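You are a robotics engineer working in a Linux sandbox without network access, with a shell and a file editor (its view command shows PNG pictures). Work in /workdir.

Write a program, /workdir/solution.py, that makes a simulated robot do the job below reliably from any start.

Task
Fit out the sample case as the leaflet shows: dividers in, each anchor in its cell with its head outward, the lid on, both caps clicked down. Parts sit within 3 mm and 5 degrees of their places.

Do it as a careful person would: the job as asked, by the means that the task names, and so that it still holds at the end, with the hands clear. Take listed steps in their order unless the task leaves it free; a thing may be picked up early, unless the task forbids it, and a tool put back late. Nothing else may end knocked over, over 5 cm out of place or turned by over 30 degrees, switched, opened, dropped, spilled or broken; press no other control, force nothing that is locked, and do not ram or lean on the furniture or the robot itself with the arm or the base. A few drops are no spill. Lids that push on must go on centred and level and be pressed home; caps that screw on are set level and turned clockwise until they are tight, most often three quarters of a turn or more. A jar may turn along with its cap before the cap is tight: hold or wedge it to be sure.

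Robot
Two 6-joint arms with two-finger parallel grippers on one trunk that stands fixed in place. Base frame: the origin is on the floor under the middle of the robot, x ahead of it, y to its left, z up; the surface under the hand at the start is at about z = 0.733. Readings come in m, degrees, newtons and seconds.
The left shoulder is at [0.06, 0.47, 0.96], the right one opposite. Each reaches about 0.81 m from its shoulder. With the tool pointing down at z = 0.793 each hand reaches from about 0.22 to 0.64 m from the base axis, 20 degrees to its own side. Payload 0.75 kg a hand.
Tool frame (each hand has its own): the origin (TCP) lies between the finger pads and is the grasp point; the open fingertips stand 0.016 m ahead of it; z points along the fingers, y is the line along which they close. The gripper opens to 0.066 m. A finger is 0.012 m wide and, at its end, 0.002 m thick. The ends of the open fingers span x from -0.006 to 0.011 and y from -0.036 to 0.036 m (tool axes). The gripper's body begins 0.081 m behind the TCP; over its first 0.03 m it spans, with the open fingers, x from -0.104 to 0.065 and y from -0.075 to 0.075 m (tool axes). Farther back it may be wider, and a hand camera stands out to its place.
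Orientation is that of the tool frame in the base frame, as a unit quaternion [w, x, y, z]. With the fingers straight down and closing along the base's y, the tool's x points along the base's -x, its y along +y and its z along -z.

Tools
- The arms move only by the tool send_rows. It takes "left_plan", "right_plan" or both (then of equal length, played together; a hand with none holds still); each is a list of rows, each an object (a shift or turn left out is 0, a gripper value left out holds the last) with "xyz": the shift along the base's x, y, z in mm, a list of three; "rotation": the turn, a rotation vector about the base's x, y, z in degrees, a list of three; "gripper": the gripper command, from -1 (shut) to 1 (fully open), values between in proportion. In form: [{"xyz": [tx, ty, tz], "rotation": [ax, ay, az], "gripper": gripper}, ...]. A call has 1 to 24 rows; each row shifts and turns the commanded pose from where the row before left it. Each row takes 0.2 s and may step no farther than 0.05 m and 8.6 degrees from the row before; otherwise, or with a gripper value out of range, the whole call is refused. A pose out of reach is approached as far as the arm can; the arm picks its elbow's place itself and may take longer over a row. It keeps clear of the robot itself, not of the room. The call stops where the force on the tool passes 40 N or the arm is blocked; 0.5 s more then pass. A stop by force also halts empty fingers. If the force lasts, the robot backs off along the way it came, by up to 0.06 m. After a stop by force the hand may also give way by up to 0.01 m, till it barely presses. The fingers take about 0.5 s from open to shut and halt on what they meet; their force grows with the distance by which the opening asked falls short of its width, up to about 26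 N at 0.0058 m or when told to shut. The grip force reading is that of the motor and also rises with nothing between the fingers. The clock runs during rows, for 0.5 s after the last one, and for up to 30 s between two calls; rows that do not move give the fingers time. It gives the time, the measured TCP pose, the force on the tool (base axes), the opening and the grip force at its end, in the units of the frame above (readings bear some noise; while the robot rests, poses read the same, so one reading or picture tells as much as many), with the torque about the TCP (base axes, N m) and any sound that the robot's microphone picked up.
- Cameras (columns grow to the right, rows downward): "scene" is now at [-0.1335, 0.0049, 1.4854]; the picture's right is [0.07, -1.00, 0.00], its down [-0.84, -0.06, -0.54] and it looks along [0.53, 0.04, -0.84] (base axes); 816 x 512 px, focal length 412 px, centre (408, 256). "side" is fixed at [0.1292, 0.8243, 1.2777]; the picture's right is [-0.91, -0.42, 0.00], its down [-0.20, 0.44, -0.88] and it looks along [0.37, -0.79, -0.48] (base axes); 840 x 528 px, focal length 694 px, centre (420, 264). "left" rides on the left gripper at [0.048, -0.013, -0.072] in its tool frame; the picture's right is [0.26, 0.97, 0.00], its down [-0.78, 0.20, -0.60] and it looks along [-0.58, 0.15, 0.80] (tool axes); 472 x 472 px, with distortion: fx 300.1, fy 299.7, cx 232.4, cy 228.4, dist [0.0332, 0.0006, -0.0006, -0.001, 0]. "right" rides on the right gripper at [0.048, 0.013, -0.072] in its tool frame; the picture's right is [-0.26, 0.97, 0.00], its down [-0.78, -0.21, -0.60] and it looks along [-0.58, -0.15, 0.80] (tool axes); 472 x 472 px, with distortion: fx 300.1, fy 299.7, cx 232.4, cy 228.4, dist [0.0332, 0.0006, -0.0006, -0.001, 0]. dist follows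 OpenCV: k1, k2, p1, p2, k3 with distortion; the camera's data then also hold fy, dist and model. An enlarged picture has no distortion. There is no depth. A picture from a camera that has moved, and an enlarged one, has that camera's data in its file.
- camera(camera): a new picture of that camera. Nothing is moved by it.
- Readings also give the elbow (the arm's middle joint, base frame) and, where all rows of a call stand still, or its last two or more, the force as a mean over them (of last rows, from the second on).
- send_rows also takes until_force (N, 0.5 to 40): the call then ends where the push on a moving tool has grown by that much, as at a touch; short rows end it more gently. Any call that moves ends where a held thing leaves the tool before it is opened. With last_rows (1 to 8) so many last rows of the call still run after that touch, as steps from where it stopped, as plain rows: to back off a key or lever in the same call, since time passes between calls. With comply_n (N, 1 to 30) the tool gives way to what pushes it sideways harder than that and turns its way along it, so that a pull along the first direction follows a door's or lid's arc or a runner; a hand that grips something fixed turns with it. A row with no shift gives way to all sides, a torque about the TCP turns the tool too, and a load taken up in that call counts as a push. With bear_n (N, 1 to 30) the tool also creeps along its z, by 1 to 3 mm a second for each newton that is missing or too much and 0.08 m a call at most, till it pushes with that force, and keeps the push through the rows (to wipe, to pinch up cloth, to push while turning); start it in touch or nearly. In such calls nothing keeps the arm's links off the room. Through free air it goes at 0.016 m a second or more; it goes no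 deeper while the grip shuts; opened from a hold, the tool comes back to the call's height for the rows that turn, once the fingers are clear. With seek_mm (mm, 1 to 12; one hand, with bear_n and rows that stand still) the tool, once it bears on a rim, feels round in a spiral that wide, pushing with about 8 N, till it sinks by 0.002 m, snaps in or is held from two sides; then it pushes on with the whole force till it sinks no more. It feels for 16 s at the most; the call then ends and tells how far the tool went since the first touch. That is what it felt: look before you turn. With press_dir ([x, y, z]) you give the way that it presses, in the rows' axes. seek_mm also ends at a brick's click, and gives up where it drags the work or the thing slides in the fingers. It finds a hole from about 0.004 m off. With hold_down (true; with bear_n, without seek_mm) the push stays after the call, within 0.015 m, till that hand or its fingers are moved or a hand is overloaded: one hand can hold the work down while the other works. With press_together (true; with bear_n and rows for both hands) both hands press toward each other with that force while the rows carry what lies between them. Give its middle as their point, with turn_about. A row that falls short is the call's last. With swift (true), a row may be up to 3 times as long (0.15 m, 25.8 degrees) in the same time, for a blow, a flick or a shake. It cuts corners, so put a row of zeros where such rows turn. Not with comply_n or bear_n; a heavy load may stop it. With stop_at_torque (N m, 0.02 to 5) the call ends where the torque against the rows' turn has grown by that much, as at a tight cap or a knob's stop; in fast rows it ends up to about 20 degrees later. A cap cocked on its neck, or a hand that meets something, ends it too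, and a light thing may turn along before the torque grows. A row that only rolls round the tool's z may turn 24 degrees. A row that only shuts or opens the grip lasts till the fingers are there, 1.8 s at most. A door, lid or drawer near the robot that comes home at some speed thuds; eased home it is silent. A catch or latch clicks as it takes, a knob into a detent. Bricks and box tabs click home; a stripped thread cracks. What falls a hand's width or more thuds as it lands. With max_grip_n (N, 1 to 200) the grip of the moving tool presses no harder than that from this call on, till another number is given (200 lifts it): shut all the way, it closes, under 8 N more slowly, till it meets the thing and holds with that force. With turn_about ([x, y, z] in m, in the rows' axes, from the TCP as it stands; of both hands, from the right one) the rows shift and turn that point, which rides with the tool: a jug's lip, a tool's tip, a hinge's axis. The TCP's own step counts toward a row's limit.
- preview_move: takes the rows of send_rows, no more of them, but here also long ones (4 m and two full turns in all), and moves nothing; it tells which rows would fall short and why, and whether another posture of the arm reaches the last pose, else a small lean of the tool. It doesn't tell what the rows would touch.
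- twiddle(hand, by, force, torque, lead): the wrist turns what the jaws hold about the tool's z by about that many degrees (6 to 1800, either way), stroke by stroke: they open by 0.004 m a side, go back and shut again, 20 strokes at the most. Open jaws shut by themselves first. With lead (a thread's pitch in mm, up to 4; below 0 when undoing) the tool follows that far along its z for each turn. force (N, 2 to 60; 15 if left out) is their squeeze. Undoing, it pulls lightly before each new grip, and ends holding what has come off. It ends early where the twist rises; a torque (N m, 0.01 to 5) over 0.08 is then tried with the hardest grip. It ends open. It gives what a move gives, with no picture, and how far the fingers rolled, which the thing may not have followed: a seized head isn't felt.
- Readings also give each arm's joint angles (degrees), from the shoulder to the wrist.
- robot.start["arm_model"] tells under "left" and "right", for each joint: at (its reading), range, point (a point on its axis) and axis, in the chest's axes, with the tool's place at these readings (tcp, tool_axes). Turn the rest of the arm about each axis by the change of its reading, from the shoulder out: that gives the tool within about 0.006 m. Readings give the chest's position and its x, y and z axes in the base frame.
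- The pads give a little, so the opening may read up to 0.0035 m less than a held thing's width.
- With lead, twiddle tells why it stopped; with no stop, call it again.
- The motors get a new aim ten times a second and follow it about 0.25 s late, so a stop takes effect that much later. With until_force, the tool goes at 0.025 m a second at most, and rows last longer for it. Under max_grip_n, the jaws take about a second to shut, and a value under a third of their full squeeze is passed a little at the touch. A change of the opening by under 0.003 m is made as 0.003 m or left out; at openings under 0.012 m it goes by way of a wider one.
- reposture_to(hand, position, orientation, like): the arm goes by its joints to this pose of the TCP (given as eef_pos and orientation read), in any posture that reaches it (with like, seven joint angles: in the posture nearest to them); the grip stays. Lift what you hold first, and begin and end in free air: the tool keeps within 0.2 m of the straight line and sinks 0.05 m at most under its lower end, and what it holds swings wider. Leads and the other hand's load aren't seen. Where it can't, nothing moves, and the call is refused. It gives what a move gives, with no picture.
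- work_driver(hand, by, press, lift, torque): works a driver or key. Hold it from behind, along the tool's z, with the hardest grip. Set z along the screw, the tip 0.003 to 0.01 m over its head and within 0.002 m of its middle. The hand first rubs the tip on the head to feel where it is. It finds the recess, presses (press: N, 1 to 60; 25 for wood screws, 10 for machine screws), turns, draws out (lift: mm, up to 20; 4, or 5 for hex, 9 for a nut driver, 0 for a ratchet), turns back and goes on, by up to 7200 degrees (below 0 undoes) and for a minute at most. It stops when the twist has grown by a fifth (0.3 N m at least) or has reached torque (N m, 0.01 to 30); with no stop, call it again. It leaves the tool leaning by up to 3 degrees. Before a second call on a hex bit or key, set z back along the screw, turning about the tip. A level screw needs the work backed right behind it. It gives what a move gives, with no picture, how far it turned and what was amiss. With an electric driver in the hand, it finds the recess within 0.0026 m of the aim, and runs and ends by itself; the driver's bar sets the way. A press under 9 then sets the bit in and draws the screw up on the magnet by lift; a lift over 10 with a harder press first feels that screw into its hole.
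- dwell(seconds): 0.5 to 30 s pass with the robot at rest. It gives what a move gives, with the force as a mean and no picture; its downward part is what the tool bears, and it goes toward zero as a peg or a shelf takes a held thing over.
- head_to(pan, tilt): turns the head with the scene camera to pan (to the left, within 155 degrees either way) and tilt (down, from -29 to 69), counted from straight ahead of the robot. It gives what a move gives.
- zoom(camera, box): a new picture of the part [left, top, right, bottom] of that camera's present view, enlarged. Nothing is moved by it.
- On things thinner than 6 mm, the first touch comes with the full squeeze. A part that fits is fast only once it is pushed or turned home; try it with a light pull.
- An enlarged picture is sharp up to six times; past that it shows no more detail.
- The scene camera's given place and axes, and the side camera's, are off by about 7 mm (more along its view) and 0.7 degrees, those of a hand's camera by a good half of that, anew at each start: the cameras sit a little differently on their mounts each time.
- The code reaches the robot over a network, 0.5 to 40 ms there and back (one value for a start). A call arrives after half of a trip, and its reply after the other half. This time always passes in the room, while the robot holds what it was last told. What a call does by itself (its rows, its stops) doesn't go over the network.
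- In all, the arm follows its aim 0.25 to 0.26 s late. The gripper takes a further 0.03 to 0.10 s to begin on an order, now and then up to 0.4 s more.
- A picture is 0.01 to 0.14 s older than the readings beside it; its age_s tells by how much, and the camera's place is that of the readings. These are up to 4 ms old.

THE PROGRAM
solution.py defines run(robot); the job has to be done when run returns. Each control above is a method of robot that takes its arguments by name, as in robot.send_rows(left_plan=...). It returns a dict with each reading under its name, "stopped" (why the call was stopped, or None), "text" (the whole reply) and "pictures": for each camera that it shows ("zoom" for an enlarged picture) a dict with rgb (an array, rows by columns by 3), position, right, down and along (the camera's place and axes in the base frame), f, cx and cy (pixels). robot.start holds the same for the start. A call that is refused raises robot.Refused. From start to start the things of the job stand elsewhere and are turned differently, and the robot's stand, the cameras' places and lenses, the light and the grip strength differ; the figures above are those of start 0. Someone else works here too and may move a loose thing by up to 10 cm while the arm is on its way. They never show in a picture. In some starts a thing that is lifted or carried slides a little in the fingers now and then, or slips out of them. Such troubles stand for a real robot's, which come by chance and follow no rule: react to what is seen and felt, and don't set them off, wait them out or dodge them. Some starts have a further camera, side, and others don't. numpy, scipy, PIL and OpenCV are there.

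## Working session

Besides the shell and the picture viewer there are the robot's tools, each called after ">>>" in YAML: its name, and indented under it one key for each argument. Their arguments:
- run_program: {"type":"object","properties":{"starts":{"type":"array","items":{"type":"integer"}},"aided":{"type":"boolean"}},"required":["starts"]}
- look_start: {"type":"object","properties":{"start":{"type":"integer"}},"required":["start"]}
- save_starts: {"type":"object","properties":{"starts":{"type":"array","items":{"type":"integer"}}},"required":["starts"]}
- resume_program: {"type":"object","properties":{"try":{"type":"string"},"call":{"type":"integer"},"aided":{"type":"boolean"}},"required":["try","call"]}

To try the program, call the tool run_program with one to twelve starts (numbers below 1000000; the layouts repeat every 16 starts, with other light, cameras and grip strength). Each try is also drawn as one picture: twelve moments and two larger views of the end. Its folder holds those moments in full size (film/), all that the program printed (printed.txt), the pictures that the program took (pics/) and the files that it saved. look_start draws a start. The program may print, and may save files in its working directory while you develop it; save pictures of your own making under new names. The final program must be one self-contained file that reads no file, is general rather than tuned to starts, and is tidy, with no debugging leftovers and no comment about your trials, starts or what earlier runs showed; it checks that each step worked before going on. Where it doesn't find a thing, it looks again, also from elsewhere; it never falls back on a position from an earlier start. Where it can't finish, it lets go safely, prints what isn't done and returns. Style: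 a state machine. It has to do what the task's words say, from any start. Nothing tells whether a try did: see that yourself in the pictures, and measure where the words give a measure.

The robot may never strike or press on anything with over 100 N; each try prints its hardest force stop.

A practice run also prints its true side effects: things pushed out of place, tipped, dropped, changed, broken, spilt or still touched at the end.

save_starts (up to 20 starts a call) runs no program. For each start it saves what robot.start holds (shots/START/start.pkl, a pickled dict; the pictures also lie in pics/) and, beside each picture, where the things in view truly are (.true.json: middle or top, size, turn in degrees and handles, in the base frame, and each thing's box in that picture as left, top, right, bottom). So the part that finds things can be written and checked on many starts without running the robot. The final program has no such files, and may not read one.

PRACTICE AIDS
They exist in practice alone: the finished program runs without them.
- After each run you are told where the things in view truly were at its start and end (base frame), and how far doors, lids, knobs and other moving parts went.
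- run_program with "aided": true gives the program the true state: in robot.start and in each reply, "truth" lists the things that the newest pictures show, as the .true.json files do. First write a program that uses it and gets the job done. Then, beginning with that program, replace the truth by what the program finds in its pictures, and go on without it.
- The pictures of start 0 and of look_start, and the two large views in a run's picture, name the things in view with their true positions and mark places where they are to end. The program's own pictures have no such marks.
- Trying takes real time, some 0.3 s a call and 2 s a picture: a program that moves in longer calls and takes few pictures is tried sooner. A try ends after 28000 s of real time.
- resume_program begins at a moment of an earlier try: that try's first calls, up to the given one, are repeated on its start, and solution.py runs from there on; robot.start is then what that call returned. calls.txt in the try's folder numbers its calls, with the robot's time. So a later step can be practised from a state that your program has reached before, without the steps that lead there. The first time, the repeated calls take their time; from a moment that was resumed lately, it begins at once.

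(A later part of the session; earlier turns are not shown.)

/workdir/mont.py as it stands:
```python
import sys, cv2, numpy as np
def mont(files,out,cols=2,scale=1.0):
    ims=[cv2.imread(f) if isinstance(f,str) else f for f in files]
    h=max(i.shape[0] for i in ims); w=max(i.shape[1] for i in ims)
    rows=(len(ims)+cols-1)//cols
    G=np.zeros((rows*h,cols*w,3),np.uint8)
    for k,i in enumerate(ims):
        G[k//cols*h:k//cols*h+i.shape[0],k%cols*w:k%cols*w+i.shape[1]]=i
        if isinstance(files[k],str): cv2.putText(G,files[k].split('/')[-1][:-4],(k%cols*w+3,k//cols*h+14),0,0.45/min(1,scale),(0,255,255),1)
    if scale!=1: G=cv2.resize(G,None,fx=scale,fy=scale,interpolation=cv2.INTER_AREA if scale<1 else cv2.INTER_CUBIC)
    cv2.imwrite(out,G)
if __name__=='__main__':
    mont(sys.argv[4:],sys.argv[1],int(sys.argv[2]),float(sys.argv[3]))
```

View /workdir/tmp/a.png

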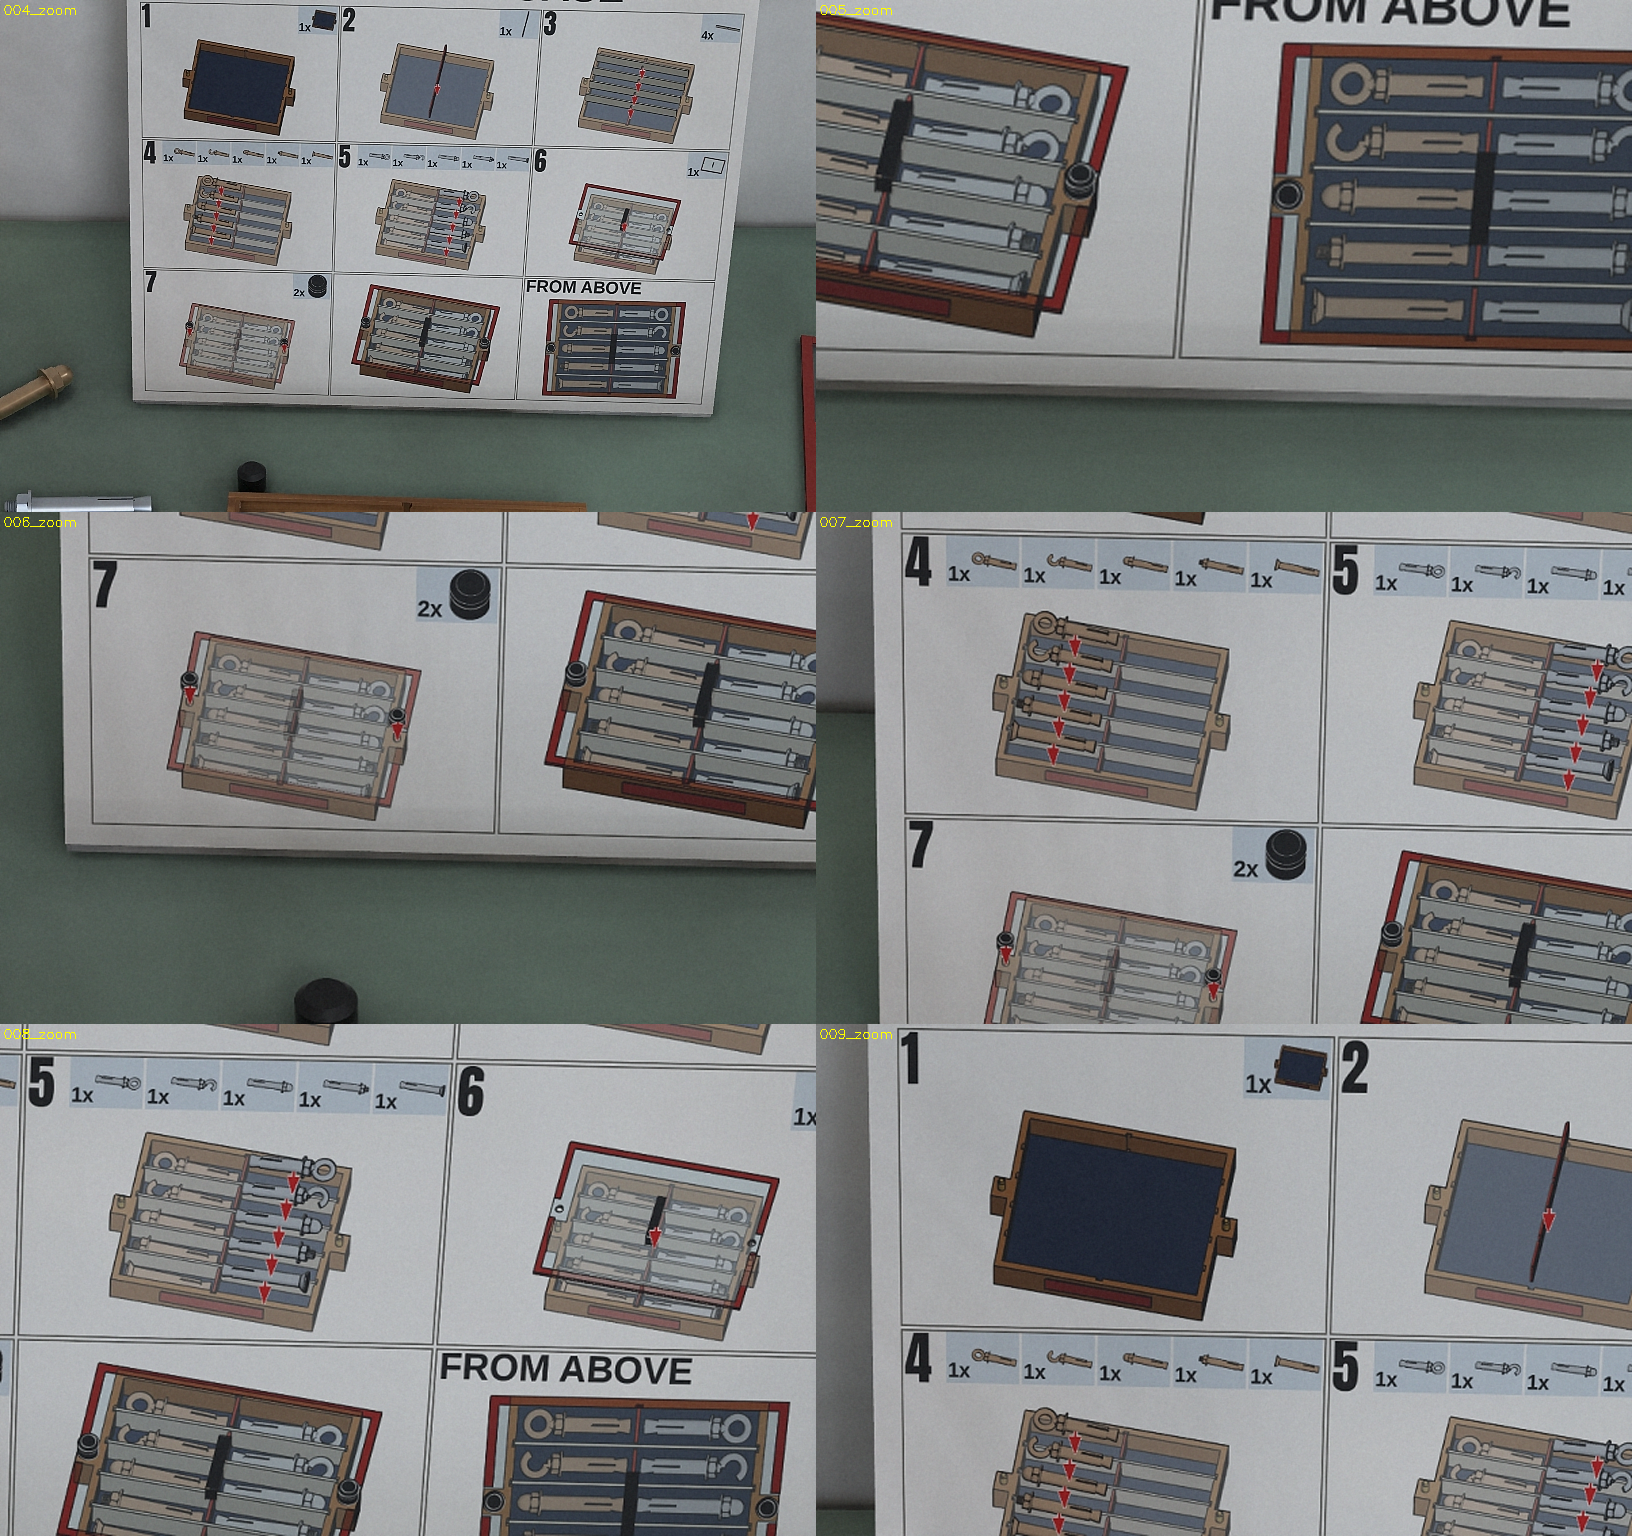

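View /workdir/tmp/b.png

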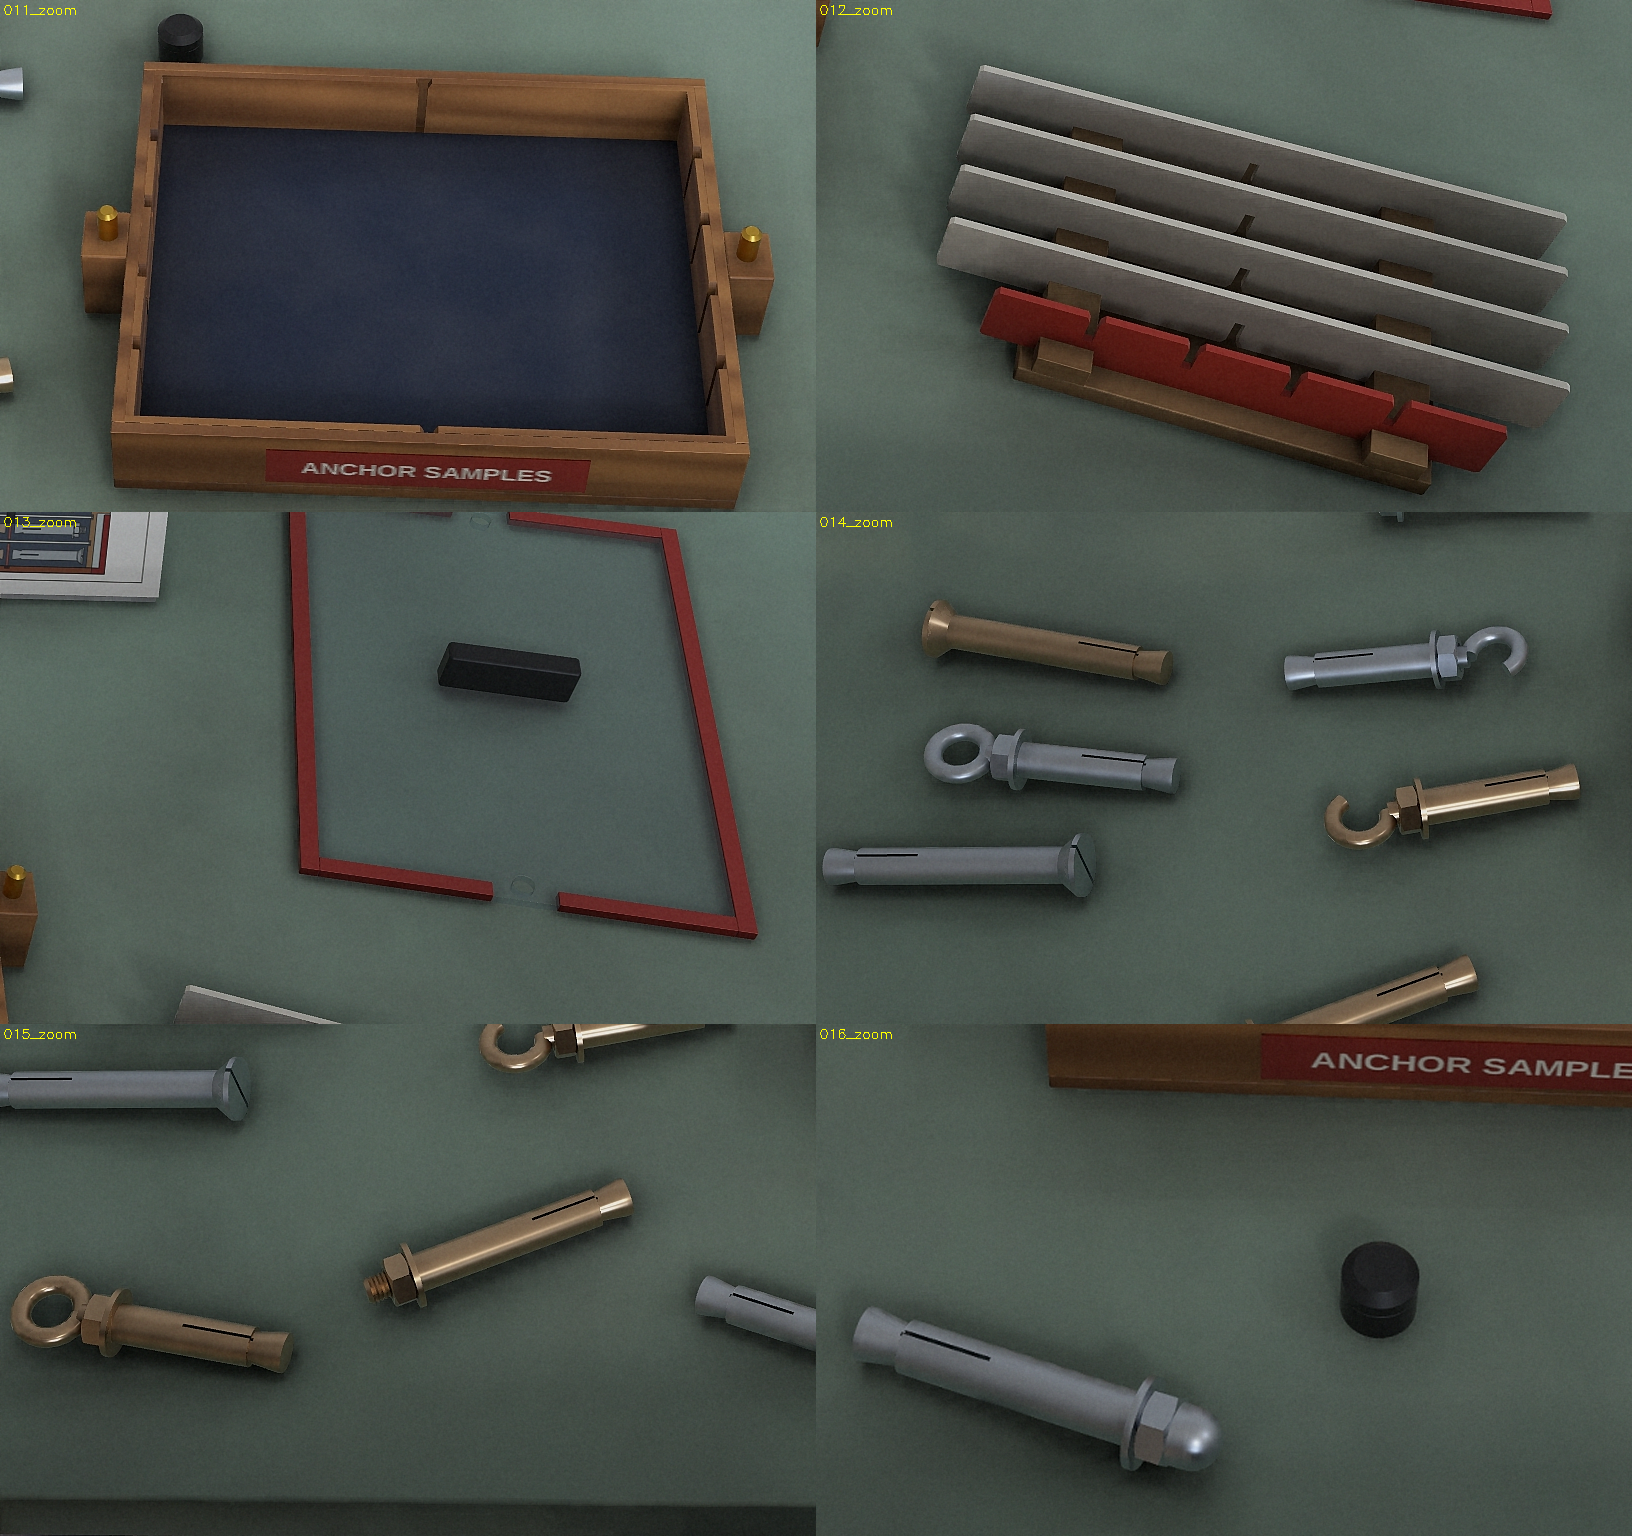

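```bash
cd /workdir; mkdir -p src; cat > src/explib.py <<'EOF'
import numpy as np, pickle, time
from scipy.spatial.transform import Rotation as Rot
class Log:
    def __init__(s,robot):
        s.r=robot; s.log=[('start',{},s.strip(robot.start))]; s.start=robot.start; s.Refused=robot.Refused; s.last=robot.start; s.tag=''
    def strip(s,r):
        o={k:v for k,v in r.items() if k!='pictures'}
        o['pictures']={c:{k:v for k,v in p.items() if k!='rgb'} for c,p in r.get('pictures',{}).items()}
        return o
    def __getattr__(s,n):
        def f(**k):
            t=time.time()
            r=getattr(s.r,n)(**k)
            o=s.strip(r); o['wall']=time.time()-t; o['tag']=s.tag
            s.log.append((n,k,o))
            if 'left_eef_pos' in r: s.last=r
            return r
        return f
    def save(s): pickle.dump(s.log,open('log.pkl','wb'))
def q2R(q): return Rot.from_quat([q[1],q[2],q[3],q[0]]).as_matrix()
def down(yaw):
    c,s=np.cos(np.radians(yaw)),np.sin(np.radians(yaw))
    return np.array([[c,s,0],[s,-c,0],[0,0,-1.]])
def proj(p, X):
    d=np.array(X)-p['position']
    z=d@p['along']
    return p['cx']+p['f']*(d@p['right'])/z, p['cy']+p['f']*(d@p['down'])/z
class A:
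    def __init__(s,rb,side):
        s.rb=rb; s.side=side; s.p,s.R=s.pose()
    def pose(s): return np.array(s.rb.last[s.side+'_eef_pos']),q2R(s.rb.last[s.side+'_orientation'])
    def go(s,p=None,R=None,g=None,step=0.03,hold=0,**kw):
        p=s.p if p is None else np.array(p,float); R=s.R if R is None else R
        rv=Rot.from_matrix(R@s.R.T).as_rotvec(degrees=True); d=p-s.p
        n=int(max(1,np.ceil(np.linalg.norm(d)/step),np.ceil(np.linalg.norm(rv)/8)))
        row={'xyz':list(d/n*1000),'rotation':list(rv/n)}
        if g is not None: row['gripper']=g
        rows=[row]*n+[{}]*hold
        for i in range(0,len(rows),24):
            r=s.rb.send_rows(**{s.side+'_plan':rows[i:i+24]},**kw)
            if r['stopped']: print('STOP',r['stopped']); break
        s.p,s.R=p,R
        s.rb.log[-1][2]['cmd']=(s.side,p.copy(),R.copy())
        return r
    def show(s,t=''):
        p,R=s.pose(); r=s.rb.last
        print(t,r['time'],'dp',np.round((p-s.p)*1000,1),'dr',np.round(Rot.from_matrix(R@s.R.T).as_rotvec(degrees=True),2),'q',r[s.side+'_joint angles'],'F',r[s.side+'_force'],r[s.side+'_finger_gap'],r[s.side+'_finger_force'])
def szoom(rb,p,X,w):
    u,v=proj(p,X); h=w*512/816
    return rb.zoom(camera='scene',box=[int(max(0,u-w/2)),int(max(0,v-h/2)),int(min(816,u+w/2)),int(min(512,v+h/2))])['pictures']['zoom']
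def run(robot):
    rb=Log(robot)
    try: main(rb)
    finally:
        rb.save(); print('\n'*3+' '*2500)
EOF
cat src/explib.py > solution.py; cat >> solution.py <<'EOF'
def main(rb):
    L,R=A(rb,'left'),A(rb,'right')
    L.go([0.3,0.45,1.0],down(180))
    rb.head_to(pan=0,tilt=50)
    sp=rb.camera(camera='scene')['pictures']['scene']
    R.go([0.47,-0.07,0.86],down(180)); R.show('arr')
    for i in range(4): rb.dwell(seconds=1); R.show('dwell')
    rb.dwell(seconds=10); R.show('dwell10')
    for i in range(3): R.go(); R.show('zero')
    for ax in range(3):
        for sg in (1,1,1,1,-1,-1,-1,-1,-1,-1,1,1):
            d=np.zeros(3); d[ax]=sg*0.001
            R.go(R.p+d); R.show(f'ax{ax} {sg:+d}')
    print(rb.preview_move(right_plan=[{'xyz':[10,0,0]},{'xyz':[500,0,0]}]))
    for yaw in (180,90,180,270):
        R.go([0.49,-0.07,0.82],down(yaw),g=-1 if yaw!=180 else 1); R.show('yaw%d'%yaw)
        rb.camera(camera='right'); szoom(rb,sp,[0.49,-0.07,0.80],190)
    R.go([0.45,-0.05,0.90],down(270),g=-1)
    szoom(rb,sp,R.p+[0,0,0.03],136)
    L.go([0.45,0.12,0.95],down(90))
    rb.camera(camera='left')
    R.go(R=down(180))
    rb.camera(camera='left')
    szoom(rb,sp,R.p+[0,0,0.03],136)
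    for g in (-1,-0.8,-0.6,-0.5,-0.3,0,0.5,1):
        R.go(g=g); R.show('g%.1f'%g); rb.camera(camera='right')
    print([ (n,round(o['wall'],2)) for n,k,o in rb.log[1:12]])
EOF
```

```text
(no output)
```

>>> run_program:
  starts: [0]
  aided: true

```text
start 0: the program ran to its end; ended at 78 s after 84 calls; force stops 0; side effects: none; picture: runs/003_start0/film.png
truly, at the start (base frame, m): wooden sample case middle [0.49, -0.068, 0.758], turned -92.0 degrees; red cross divider middle [0.301, -0.331, 0.756], turned -108.0 degrees; white long divider middle [0.326, -0.339, 0.756], turned -108.0 degrees; white long divider middle [0.35, -0.347, 0.756], turned -108.0 degrees; white long divider middle [0.375, -0.355, 0.756], turned -108.0 degrees; white long divider middle [0.4, -0.363, 0.756], turned -108.0 degrees; gold countersunk anchor middle [0.51, 0.314, 0.742], turned 81.0 degrees; gold stud anchor middle [0.335, 0.171, 0.743], turned 117.0 degrees; gold dome anchor middle [0.705, 0.206, 0.743], turned -52.0 degrees; gold hook anchor middle [0.431, 0.142, 0.744], turned 107.0 degrees; gold eye anchor middle [0.298, 0.288, 0.744], turned 82.0 degrees; silver countersunk anchor middle [0.401, 0.326, 0.742], turned -91.0 degrees; silver stud anchor middle [0.6, 0.149, 0.743], turned 95.0 degrees; silver dome anchor middle [0.299, 0.05, 0.743], turned -111.0 degrees; silver hook anchor middle [0.503, 0.166, 0.744], turned -87.0 degrees; silver eye anchor middle [0.45, 0.301, 0.744], turned 87.0 degrees
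truly, at the end (base frame, m): wooden sample case middle [0.49, -0.068, 0.758], turned -92.0 degrees; red cross divider middle [0.301, -0.331, 0.756], turned -108.0 degrees; white long divider middle [0.326, -0.339, 0.756], turned -108.0 degrees; white long divider middle [0.35, -0.347, 0.756], turned -108.0 degrees; white long divider middle [0.375, -0.355, 0.756], turned -108.0 degrees; white long divider middle [0.4, -0.363, 0.756], turned -108.0 degrees; gold countersunk anchor middle [0.51, 0.314, 0.742], turned 81.0 degrees; gold stud anchor middle [0.335, 0.171, 0.743], turned 117.0 degrees; gold dome anchor middle [0.705, 0.206, 0.743], turned -52.0 degrees; gold hook anchor middle [0.431, 0.142, 0.744], turned 107.0 degrees; gold eye anchor middle [0.298, 0.288, 0.744], turned 82.0 degrees; silver countersunk anchor middle [0.401, 0.326, 0.742], turned -91.0 degrees; silver stud anchor middle [0.6, 0.149, 0.743], turned 95.0 degrees; silver dome anchor middle [0.299, 0.05, 0.743], turned -111.0 degrees; silver hook anchor middle [0.503, 0.166, 0.744], turned -87.0 degrees; silver eye anchor middle [0.45, 0.301, 0.744], turned 87.0 degrees
```

```bash
cd /workdir; cut -c1-700 runs/003_start0/printed.txt | sed 's/  */ /g; s/, 0.0,/,/; s/0.066 0.[01]$//' ; ls runs/003_start0/pics/*.png | xargs -n1 basename | tr '\n' ' '
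```

```text
arr 6.6 dp [-1.3 -2.6 -6.6] dr [-0.46 0.11 0. ] q [44.3, 52.7, 45.3, -0.2, 82.5, 44.3] F [-11.6, -13.6, -0.9] 
dwell 8.1 dp [-1.5 -1.7 -6.7] dr [-0.23 0.23 0. ] q [44.3, 52.7, 45.3, 0.0, 82.4, 44.3] F [-12.2, -11.0, 0.4] 
dwell 9.7 dp [-1.5 -1.7 -6.7] dr [-0.23 0.23 0. ] q [44.3, 52.7, 45.3, 0.0, 82.4, 44.3] F [-11.9, -11.5, 0.0] 0.066 0.2
dwell 11.2 dp [-1.5 -1.7 -6.7] dr [-0.23 0.23 0. ] q [44.3, 52.7, 45.3, 0.0, 82.4, 44.3] F [-11.4, -11.5, 0.0] 
dwell 12.8 dp [-1.5 -1.7 -6.7] dr [-0.23 0.23 0. ] q [44.3, 52.7, 45.3, 0.0, 82.4, 44.3] F [-11.2, -11.3, 0.4] 
dwell10 23.3 dp [-1.5 -1.7 -6.7] dr [-0.23 0.23 0. ] q [44.3, 52.7, 45.3, 0.0, 82.4, 44.3] F [-11.2, -11.9, 0.2] 
zero 24.0 dp [-1.5 -1.7 -6.7] dr [-0.23 0.23 0. ] q [44.3, 52.7, 45.3, 0.0, 82.4, 44.3] F [-12.0, -10.8, 0.6] 
zero 24.8 dp [-1.5 -1.7 -6.7] dr [-0.23 0.23 0. ] q [44.3, 52.7, 45.3, 0.0, 82.4, 44.3] F [-11.8, -11.0, 0.2] 
zero 25.5 dp [-1.5 -1.7 -6.7] dr [-0.23 0.23 0. ] q [44.3, 52.7, 45.3, 0.0, 82.4, 44.3] F [-10.8, -11.6, 0.5] 
ax0 +1 26.3 dp [-2.1 -1. -6.1] dr [-0.23 0.23 -0.11] q [44.3, 52.9, 44.7, 0.0, 82.7, 44.3] F [-15.0, -13.8, -0.6] 
ax0 +1 27.0 dp [-2.8 -0.7 -5.3] dr [-0.23 0.23 -0.11] q [44.3, 53.0, 44.5, 0.0, 82.9, 44.3] F [-13.8, -13.0, -0.6] 
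ax0 +1 27.8 dp [-3.1 -0.3 -4.6] dr [-0.23 0.23 0. ] q [44.3, 53.2, 43.8, 0.0, 83.3, 44.2] F [-15.5, -12.5, -1.5] 
ax0 +1 28.5 dp [-3.7 0. -4.7] dr [-0.23 0.23 0.11] q [44.3, 53.4, 43.5, 0.0, 83.4, 44.2] F [-14.2, -13.7, -0.7] 
ax0 -1 29.3 dp [-2.7 0.1 -4.7] dr [-0.23 0.23 0.11] q [44.3, 53.4, 43.5, 0.0, 83.4, 44.2] F [-10.3, -9.8, 0.2] 
ax0 -1 30.0 dp [-1.6 0.7 -5.4] dr [-0.11 0.11 0.11] q [44.3, 53.4, 43.6, 0.0, 83.2, 44.2] F [6.5, 6.9, 1.9] 
ax0 -1 30.8 dp [-1.9 -1. -9.8] dr [-0.34 0.46 0.11] q [44.3, 53.4, 44.4, 0.0, 82.8, 44.2] F [9.2, 11.3, -0.4] 
ax0 -1 31.5 dp [-1. -1.1 -9.9] dr [-0.46 0.46 0.11] q [44.3, 53.4, 44.4, 0.0, 82.8, 44.2] F [10.9, 10.7, -0.2] 
ax0 -1 32.2 dp [ -1.6 -2.7 -15.1] dr [-0.8 0.8 0.11] q [44.3, 53.5, 45.4, 0.0, 82.3, 44.2] F [14.3, 14.7, -2.0] 
ax0 -1 33.0 dp [ -1.2 -3.3 -15.6] dr [-0.92 0.92 0.11] q [44.3, 53.3, 45.7, 0.0, 82.2, 44.2] F [16.1, 15.0, -2.1] 
ax0 +1 33.8 dp [ -2.3 -3.4 -15.6] dr [-0.92 0.92 0.11] q [44.3, 53.3, 45.8, 0.0, 82.2, 44.2] F [4.9, 5.0, -3.5] 
ax0 +1 34.5 dp [ -4. -3.9 -15.6] dr [-1.03 1.03 0.11] q [44.3, 53.3, 45.8, 0.0, 82.4, 44.2] F [-4.8, -3.7, -4.0] 
ax1 +1 35.2 dp [ -4. -4.9 -15.4] dr [-1.03 1.03 0.11] q [44.3, 53.3, 45.7, 0.0, 82.4, 44.2] F [-3.7, -3.2, -4.3] 
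ax1 +1 36.0 dp [ -2.3 -4.4 -10.6] dr [-0.69 0.69 0.11] q [44.3, 53.3, 44.8, 0.0, 82.9, 44.2] F [-8.2, -8.7, -1.3] 
ax1 +1 36.7 dp [-1.3 -4.4 -7.8] dr [-0.46 0.46 0.11] q [44.3, 53.3, 44.3, 0.0, 83.1, 44.2] F [-10.7, -9.7, -1.0] 
ax1 +1 37.5 dp [-0.2 -4.1 -5.2] dr [-0.23 0.23 0. ] q [44.3, 53.3, 43.9, 0.0, 83.2, 44.2] F [-13.5, -13.9, -1.2] 
ax1 -1 38.2 dp [-0.1 -3. -5.2] dr [-0.23 0.23 0. ] q [44.3, 53.3, 43.8, 0.0, 83.2, 44.2] F [-8.8, -8.5, 0.1] 
ax1 -1 39.0 dp [-0.1 -2. -5.2] dr [-0.23 0.23 0. ] q [44.3, 53.3, 43.8, 0.0, 83.2, 44.2] F [-8.8, -9.5, -0.2] 
ax1 -1 39.7 dp [-0.1 -1. -5.2] dr [-0.23 0.23 0. ] q [44.3, 53.3, 43.8, 0.0, 83.3, 44.2] F [-0.6, -0.7, -0.2] 
ax1 -1 40.5 dp [-0.1 -0.2 -6.4] dr [-0.23 0.23 0. ] q [44.3, 53.3, 44.0, 0.0, 83.0, 44.2] F [6.9, 7.1, 1.9] 
ax1 -1 41.2 dp [-0.1 0.8 -6.4] dr [-0.23 0.23 0. ] q [44.3, 53.3, 44.0, 0.0, 83.0, 44.2] F [7.8, 8.3, 1.5] 0.066 0.2
ax1 -1 42.0 dp [ -1.7 0.2 -11.3] dr [-0.46 0.57 0. ] q [44.3, 53.3, 45.0, 0.0, 82.5, 44.2] F [12.2, 11.7, -0.4] 
ax1 +1 42.7 dp [ -1.7 -0.8 -11.4] dr [-0.46 0.57 0. ] q [44.3, 53.3, 45.0, 0.0, 82.5, 44.2] F [12.0, 11.7, -0.7] 
ax1 +1 43.5 dp [ -2.7 -2.7 -11.5] dr [-0.69 0.69 0. ] q [44.3, 53.3, 45.0, 0.0, 82.8, 44.2] F [-6.8, -5.7, -2.8] 
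ax2 +1 44.2 dp [ -2.8 -2.7 -12.5] dr [-0.69 0.8 0. ] q [44.3, 53.3, 45.0, 0.0, 82.8, 44.2] F [1.2, -0.4, -3.1] 
ax2 +1 45.0 dp [ -2.8 -2.7 -13.5] dr [-0.69 0.8 0. ] q [44.3, 53.3, 45.0, 0.0, 82.8, 44.2] F [0.0, 1.2, -3.3] 
ax2 +1 45.7 dp [ -3.3 -3.5 -14.4] dr [-0.92 0.92 0. ] q [44.3, 53.3, 45.0, 0.0, 83.1, 44.2] F [-3.0, -3.8, -2.9] 
ax2 +1 46.5 dp [ -3.3 -3.5 -15.4] dr [-0.92 1.03 0. ] q [44.3, 53.3, 45.0, 0.0, 83.1, 44.2] F [-2.7, -1.7, -2.7] 
ax2 -1 47.2 dp [ -3.3 -3.5 -14.4] dr [-0.92 1.03 0. ] q [44.3, 53.3, 45.0, 0.0, 83.1, 44.2] F [-2.4, -2.9, -3.0] 
ax2 -1 47.9 dp [ -3.2 -3.4 -13.4] dr [-0.92 0.92 0. ] q [44.3, 53.3, 45.0, 0.0, 83.0, 44.2] F [2.6, 3.3, -1.5] 
ax2 -1 48.7 dp [ -3. -3.1 -12.4] dr [-0.8 0.8 0. ] q [44.3, 53.3, 45.0, 0.0, 82.9, 44.2] F [2.2, 2.5, -2.0] 
ax2 -1 49.4 dp [ -2.9 -3. -11.4] dr [-0.8 0.8 0. ] q [44.3, 53.3, 45.0, 0.0, 82.9, 44.2] F [-2.3, -1.9, -2.1] 
ax2 -1 50.2 dp [ -1.8 -1.7 -10.5] dr [-0.46 0.57 0. ] q [44.3, 53.3, 45.0, 0.0, 82.5, 44.2] F [8.0, 9.2, -0.7] 
ax2 -1 50.9 dp [-1.8 -1.7 -9.5] dr [-0.46 0.57 0. ] q [44.3, 53.3, 45.0, 0.0, 82.5, 44.2] F [8.0, 8.2, 0.6] 
ax2 +1 51.7 dp [ -1.8 -1.7 -10.5] dr [-0.46 0.57 0. ] q [44.3, 53.3, 45.0, 0.0, 82.5, 44.2] F [5.2, 5.9, -1.4] 
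ax2 +1 52.4 dp [ -1.8 -1.7 -11.5] dr [-0.46 0.57 0. ] q [44.3, 53.3, 45.0, 0.0, 82.5, 44.2] F [6.1, 5.0, -1.4] 
{'stopped': None, 'text': 'right hand would fall short: row 2 (row 2: joint 2 at its end (1 is at the shoulder); short by 0.472 m and 0.0 degrees; no clear posture reaches the last pose from here)', 'right hand would fall short': 'row 2 (row 2: joint 2 at its end (1 is at the shoulder); short by 0.472 m and 0.0 degrees; no clear posture reaches the last pose from here)', 'truth': [{'name': 'wooden sample case', 'centre': [0.49, -0.068, 0.758], 'size': [0.271, 0.193, 0.05], 'yaw': -92.0, 'tilt': 0, 'foot_top_z': [0.733, 0.783]}, {'name': 'red cross divider', 'centre': [0.301, -0.331, 0.756], 'size': [0.182, 0.003, 0.029], 'yaw': -108.0, 'tilt': 0, 'foot_top_z': [0.742, 0.771]}, {'name': 'whit
yaw180 53.4 dp [-3.2 -4.8 -4.8] dr [-0.34 0.46 -0.11] q [42.8, 59.0, 40.4, 0.1, 81.2, 42.9] F [-14.9, -13.1, 2.0] 
yaw90 56.5 dp [ 0.4 -3.8 -5. ] dr [-2.03 0.24 0.08] q [43.0, 61.8, 34.8, -1.2, 85.0, 133.1] F [-15.7, -15.2, 0.5] 0.0 20.2
yaw180 59.6 dp [ -4.6 -3. -17.5] dr [-0.8 0.69 -0.34] q [43.0, 60.6, 39.6, -0.1, 80.9, 43.4] F [15.9, 15.4, -3.5] 0.0656 0.1
yaw270 62.6 dp [-4.1 -0.3 -4.1] dr [-0.24 1.86 -0.16] q [42.8, 61.3, 35.6, 1.1, 84.7, -47.2] F [-15.6, -13.2, 0.4] 0.0 20.8
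g-1.0 71.4 dp [ -0.4 -4.7 -16.4] dr [-1.26 1.03 -0.11] q [46.9, 52.9, 39.1, -0.1, 89.6, 46.9] F [-3.3, -4.5, -4.3] 0.0 20.3
g-0.8 72.7 dp [ 0. -4.5 -15.7] dr [-1.15 0.92 -0.11] q [46.9, 52.9, 39.0, -0.1, 89.6, 46.9] F [-4.8, -4.9, -5.3] 0.0061 0.0
g-0.6 73.7 dp [ 0.9 -3.6 -15.9] dr [-0.92 0.69 -0.23] q [46.9, 52.9, 39.0, -0.1, 89.3, 47.0] F [11.8, 12.5, -1.5] 0.0129 0.0
g-0.5 74.5 dp [ 0.1 -3.7 -15.8] dr [-0.92 0.92 -0.23] q [46.9, 52.9, 39.0, 0.0, 89.4, 47.0] F [3.8, 2.9, -2.7] 0.016 0.1
g-0.3 75.3 dp [ -0.1 -4.2 -15. ] dr [-1.03 0.92 -0.23] q [46.9, 52.8, 39.0, 0.0, 89.5, 47.0] F [-3.6, -4.9, -3.3] 0.0231 0.0
g0.0 76.1 dp [ 0.5 -3.4 -16.7] dr [-0.8 0.69 -0.23] q [46.9, 52.8, 39.4, 0.0, 88.9, 47.0] F [17.0, 17.6, -0.5] 0.033 0.1
g0.5 77.1 dp [ 0.2 -4. -12.4] dr [-1.03 0.8 -0.23] q [46.9, 52.7, 38.6, 0.0, 89.9, 47.0] F [-8.0, -8.1, -4.0] 0.049 0.0
g1.0 78.1 dp [ 0.1 -4.2 -12.7] dr [-1.03 0.8 -0.23] q [46.9, 52.7, 38.7, 0.0, 89.9, 47.0] F [-6.3, -7.2, -3.4] 
[('send_rows', 1.62), ('head_to', 0.55), ('camera', 0.61), ('send_rows', 1.16), ('dwell', 0.69), ('dwell', 0.66), ('dwell', 0.87), ('dwell', 0.72), ('dwell', 4.66), ('send_rows', 0.64), ('send_rows', 0.4)]



 
000_left.png 000_right.png 000_scene.png 000_side.png 003_scene.png 058_right.png 059_zoom.png 062_right.png 063_zoom.png 065_right.png 066_zoom.png 069_right.png 070_zoom.png 072_zoom.png 074_left.png 077_left.png 078_zoom.png 080_right.png 082_right.png 084_right.png 086_right.png 088_right.png 091_right.png 093_right.png 095_right.png 
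```

```bash
cd /workdir; cat > kin.py <<'EOF'
import numpy as np, pickle
from scipy.spatial.transform import Rotation as Rot
J6=[0,1,3,4,5,6]
def q2R(q): return Rot.from_quat([q[1],q[2],q[3],q[0]]).as_matrix()
class Kin:
    def __init__(s,start,side):
        m=start['arm_model'][side]; c=np.array(start['chest position']); A=np.array(start['chest axes'])
        s.at=np.radians(m['at'])[J6]; s.pt=np.array(m['point'])[J6]+c; s.ax=np.array(m['axis'])[J6]
        s.ax/=np.linalg.norm(s.ax,axis=1)[:,None]
        s.tcp=np.array(m['tcp'])+c; s.R=Rot.from_matrix(np.array(m['tool_axes']).T).as_matrix()
    def fk(s,q):
        R=np.eye(3); t=np.zeros(3); P=[];A=[]
        for i in range(6):
            p=R@s.pt[i]+t; a=R@s.ax[i]; P.append(p);A.append(a)
            D=Rot.from_rotvec(a*(q[i]-s.at[i])).as_matrix()
            R=D@R; t=D@(t-p)+p
        x=R@s.tcp+t; P=np.array(P);A=np.array(A)
        return x,R@s.R,np.vstack([np.cross(A,x-P).T,A.T])
    def ik(s,p,R,q):
        q=q.copy()
        for _ in range(20):
            x,Rx,J=s.fk(q)
            e=np.r_[p-x,Rot.from_matrix(R@Rx.T).as_rotvec()]
            q+=np.linalg.solve(J,e)
            if np.abs(e).max()<1e-7: break
        return q
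EOF
cat > tmp/an1.py <<'EOF'
import sys; sys.path.insert(0,'.')
from kin import *
np.set_printoptions(precision=2,suppress=True,linewidth=200,floatmode='fixed',sign=' ')
log=pickle.load(open('runs/003_start0/log.pkl','rb'))
K=Kin(log[0][2],'right'); cmd=None
for i,(n,k,o) in enumerate(log):
    if 'cmd' in o and o['cmd'][0]=='right': cmd=o['cmd']
    if cmd is None or 'right_eef_pos' not in o: continue
    if 6<i<12 or 37<i<50: continue
    qr=np.radians(o['right_joint angles'])[J6]
    qc=K.ik(cmd[1],cmd[2],qr); q=K.ik(np.array(o['right_eef_pos']),q2R(o['right_orientation']),qr)
    J=K.fk(q)[2]; tau=J.T@np.r_[o['right_force'],o['right_wrist_torque']]
    print(i,np.degrees(qc)[[0,1,2,4]],'e',np.degrees(qc-q),'tau',-tau)
EOF
python3 tmp/an1.py; P=runs/003_start0/pics; python3 mont.py tmp/a.png 4 0.8 $P/{058_right,062_right,069_right,074_left,077_left,082_right,086_right,091_right}.png;  python3 mont.py tmp/b.png 2 0.8 $P/{059,063,072,078}_zoom.png
```

```text
4 [ 44.29  52.78  43.80  83.45] e [ 0.01  0.17 -1.60  0.25  1.03 -0.02] tau [ 0.90 -2.39 -4.54  0.32 -3.53  0.05]
5 [ 44.29  52.78  43.80  83.45] e [ 0.02  0.09 -1.47  0.00  1.05  0.02] tau [-0.43 -1.55 -3.87 -0.05 -3.31  0.06]
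6 [ 44.29  52.78  43.80  83.45] e [ 0.02  0.09 -1.47  0.00  1.05  0.02] tau [-0.06 -1.82 -4.05  0.04 -3.36  0.02]
12 [ 44.29  52.78  43.80  83.45] e [ 0.02  0.09 -1.47  0.00  1.05  0.02] tau [ 0.44 -1.48 -3.75  0.20 -3.24 -0.00]
13 [ 44.22  53.03  43.32  83.68] e [-0.08  0.11 -1.39  0.00  0.95 -0.19] tau [-0.30 -2.42 -4.97 -0.05 -3.98 -0.04]
14 [ 44.15  53.28  42.83  83.92] e [-0.15  0.26 -1.51  0.00  0.93 -0.26] tau [-0.11 -2.26 -4.61 -0.00 -3.71 -0.08]
15 [ 44.09  53.54  42.33  84.15] e [-0.20  0.28 -1.42  0.00  0.82 -0.20] tau [-1.01 -2.82 -5.02 -0.28 -3.84 -0.06]
16 [ 44.02  53.80  41.83  84.40] e [-0.26  0.36 -1.60  0.00  0.91 -0.14] tau [-0.00 -2.36 -4.75  0.02 -3.83 -0.06]
17 [ 44.09  53.54  42.33  84.15] e [-0.20  0.08 -1.05  0.00  0.65 -0.08] tau [-0.05 -1.37 -3.29  0.02 -2.84 -0.05]
18 [ 44.15  53.28  42.83  83.92] e [-0.16 -0.19 -0.68  0.00  0.70 -0.05] tau [-0.15  1.97  2.68 -0.04  1.77 -0.08]
19 [ 44.22  53.03  43.32  83.68] e [-0.04 -0.39 -1.13 -0.07  0.95  0.09] tau [-0.95  1.23  3.23 -0.27  2.76  0.00]
20 [ 44.29  52.78  43.80  83.45] e [ 0.01 -0.69 -0.57  0.01  0.62  0.12] tau [-0.06  1.47  3.52  0.07  2.95  0.03]
21 [ 44.36  52.53  44.27  83.23] e [ 0.08 -1.01 -0.98  0.02  0.85  0.19] tau [-0.31  1.13  4.36 -0.03  4.01  0.00]
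22 [ 44.43  52.29  44.73  83.00] e [ 0.15 -1.18 -0.74  0.02  0.63  0.26] tau [ 0.21  1.22  4.68  0.17  4.28  0.08]
23 [ 44.36  52.53  44.27  83.23] e [ 0.08 -0.89 -1.30  0.02  0.89  0.19] tau [-0.10 -1.10  0.78  0.03  1.49  0.01]
24 [ 44.29  52.78  43.80  83.45] e [-0.01 -0.55 -1.95  0.02  1.05  0.11] tau [-0.36 -2.87 -2.55 -0.09 -1.08 -0.04]
25 [ 44.37  53.02  43.33  83.68] e [ 0.06 -0.30 -2.40  0.02  1.24  0.18] tau [-0.20 -2.90 -2.35  0.04 -0.85  0.03]
26 [ 44.44  53.27  42.85  83.90] e [ 0.15 -0.00 -2.05  0.01  1.07  0.26] tau [ 0.25 -1.97 -3.18  0.15 -2.29  0.04]
27 [ 44.51  53.52  42.37  84.14] e [ 0.22  0.29 -2.05  0.01  1.12  0.33] tau [-0.40 -1.98 -3.61 -0.04 -2.73  0.10]
28 [ 44.58  53.77  41.88  84.37] e [ 0.28  0.46 -1.89  0.00  1.11  0.28] tau [ 0.23 -2.62 -4.83  0.13 -3.76  0.07]
29 [ 44.51  53.52  42.37  84.14] e [ 0.21  0.16 -1.31  0.00  0.82  0.21] tau [-0.12 -1.19 -2.83  0.02 -2.41  0.08]
30 [ 44.44  53.27  42.85  83.90] e [ 0.13 -0.09 -0.82  0.00  0.59  0.13] tau [ 0.31 -1.40 -3.05  0.21 -2.51  0.06]
31 [ 44.37  53.02  43.33  83.68] e [ 0.06 -0.34 -0.35  0.00  0.36  0.06] tau [ 0.07 -0.25 -0.32  0.08 -0.22 -0.02]
32 [ 44.29  52.78  43.80  83.45] e [ 0.01 -0.58 -0.11  0.00  0.37  0.01] tau [-0.10  2.03  2.80  0.03  1.86 -0.05]
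33 [ 44.22  52.54  44.26  83.23] e [-0.07 -0.82  0.35  0.00  0.15 -0.07] tau [-0.23  1.93  3.01 -0.03  2.13 -0.05]
34 [ 44.15  52.30  44.71  83.01] e [-0.11 -1.00 -0.25 -0.07  0.52 -0.10] tau [ 0.17  1.53  3.87  0.06  3.26 -0.09]
35 [ 44.22  52.54  44.26  83.23] e [-0.04 -0.77 -0.72 -0.07  0.76 -0.03] tau [ 0.09  1.34  3.74  0.06  3.22 -0.09]
36 [ 44.29  52.78  43.80  83.45] e [ 0.00 -0.37 -1.51  0.01  0.91 -0.00] tau [-0.33 -2.46 -2.86 -0.05 -1.64 -0.05]
37 [ 44.29  52.74  43.68  83.61] e [ 0.02 -0.48 -1.49 -0.07  0.92  0.03] tau [ 0.67 -1.66 -0.73  0.25  0.16 -0.03]
50 [ 42.93  60.15  37.13  82.75] e [ 0.15  1.17 -3.24 -0.06  1.50  0.05] tau [-0.21 -1.79 -4.42 -0.08 -4.05 -0.09]
53 [ 42.93  60.10  37.22  82.64] e [-0.15 -1.67  2.31  1.32 -2.21 -0.21] tau [ 0.26 -2.78 -4.88  0.08 -4.27  0.06]
56 [ 42.93  60.15  37.13  82.75] e [-0.13 -0.39 -2.62  0.11  1.96 -0.49] tau [-0.19  1.36  4.49 -0.09  4.34 -0.05]
59 [ 42.94  60.12  37.18  82.73] e [ 0.12 -1.16  1.48 -1.10 -1.85  0.08] tau [-0.52 -2.65 -4.64 -0.27 -4.02 -0.09]
62 [ 47.13  52.08  37.49  90.47] e [ 0.93 -3.31  2.56 -1.21 -2.32  0.99] tau [ 0.43 -2.72 -1.17  0.11  0.36  0.08]
64 [ 47.13  52.08  37.49  90.47] e [ 0.90 -3.47  3.14 -1.10 -2.74  0.87] tau [ 0.80 -1.32  0.92  0.28  2.04  0.05]
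66 [ 47.12  52.10  37.44  90.48] e [ 0.26 -0.70 -1.87  0.20  1.18  0.14] tau [ 0.38 -2.50 -1.69  0.20 -0.40  0.06]
69 [ 47.12  52.10  37.44  90.48] e [ 0.25 -0.89 -1.44  0.11  0.71  0.14] tau [ 0.28 -2.78 -2.34  0.20 -0.99  0.10]
71 [ 47.12  52.10  37.44  90.48] e [ 0.27 -0.82 -1.43  0.11  0.79  0.15] tau [-0.20 -3.42 -2.87 -0.10 -1.22  0.12]
73 [ 47.12  52.10  37.44  90.48] e [ 0.27 -0.88 -1.35  0.12  1.10  0.04] tau [-0.03  0.37  3.07 -0.05  3.36  0.06]
75 [ 47.12  52.10  37.44  90.48] e [ 0.28 -0.85 -1.39 -0.04  0.95  0.05] tau [ 0.38 -1.20  0.17  0.23  0.94  0.07]
77 [ 47.12  52.10  37.44  90.48] e [ 0.27 -0.76 -1.42  0.03  0.80  0.04] tau [ 0.36 -2.25 -2.15  0.09 -1.10  0.05]
79 [ 47.12  52.10  37.44  90.48] e [ 0.25 -0.73 -1.80  0.04  1.48  0.02] tau [ 0.12  1.47  4.89  0.01  4.77  0.09]
81 [ 47.12  52.10  37.44  90.48] e [ 0.25 -0.76 -0.92  0.12  0.38  0.02] tau [-0.25 -2.99 -3.41 -0.11 -2.14  0.08]
83 [ 47.12  52.10  37.44  90.48] e [ 0.25 -0.68 -1.14  0.12  0.51  0.02] tau [ 0.10 -2.51 -2.86  0.01 -1.77  0.09]
```

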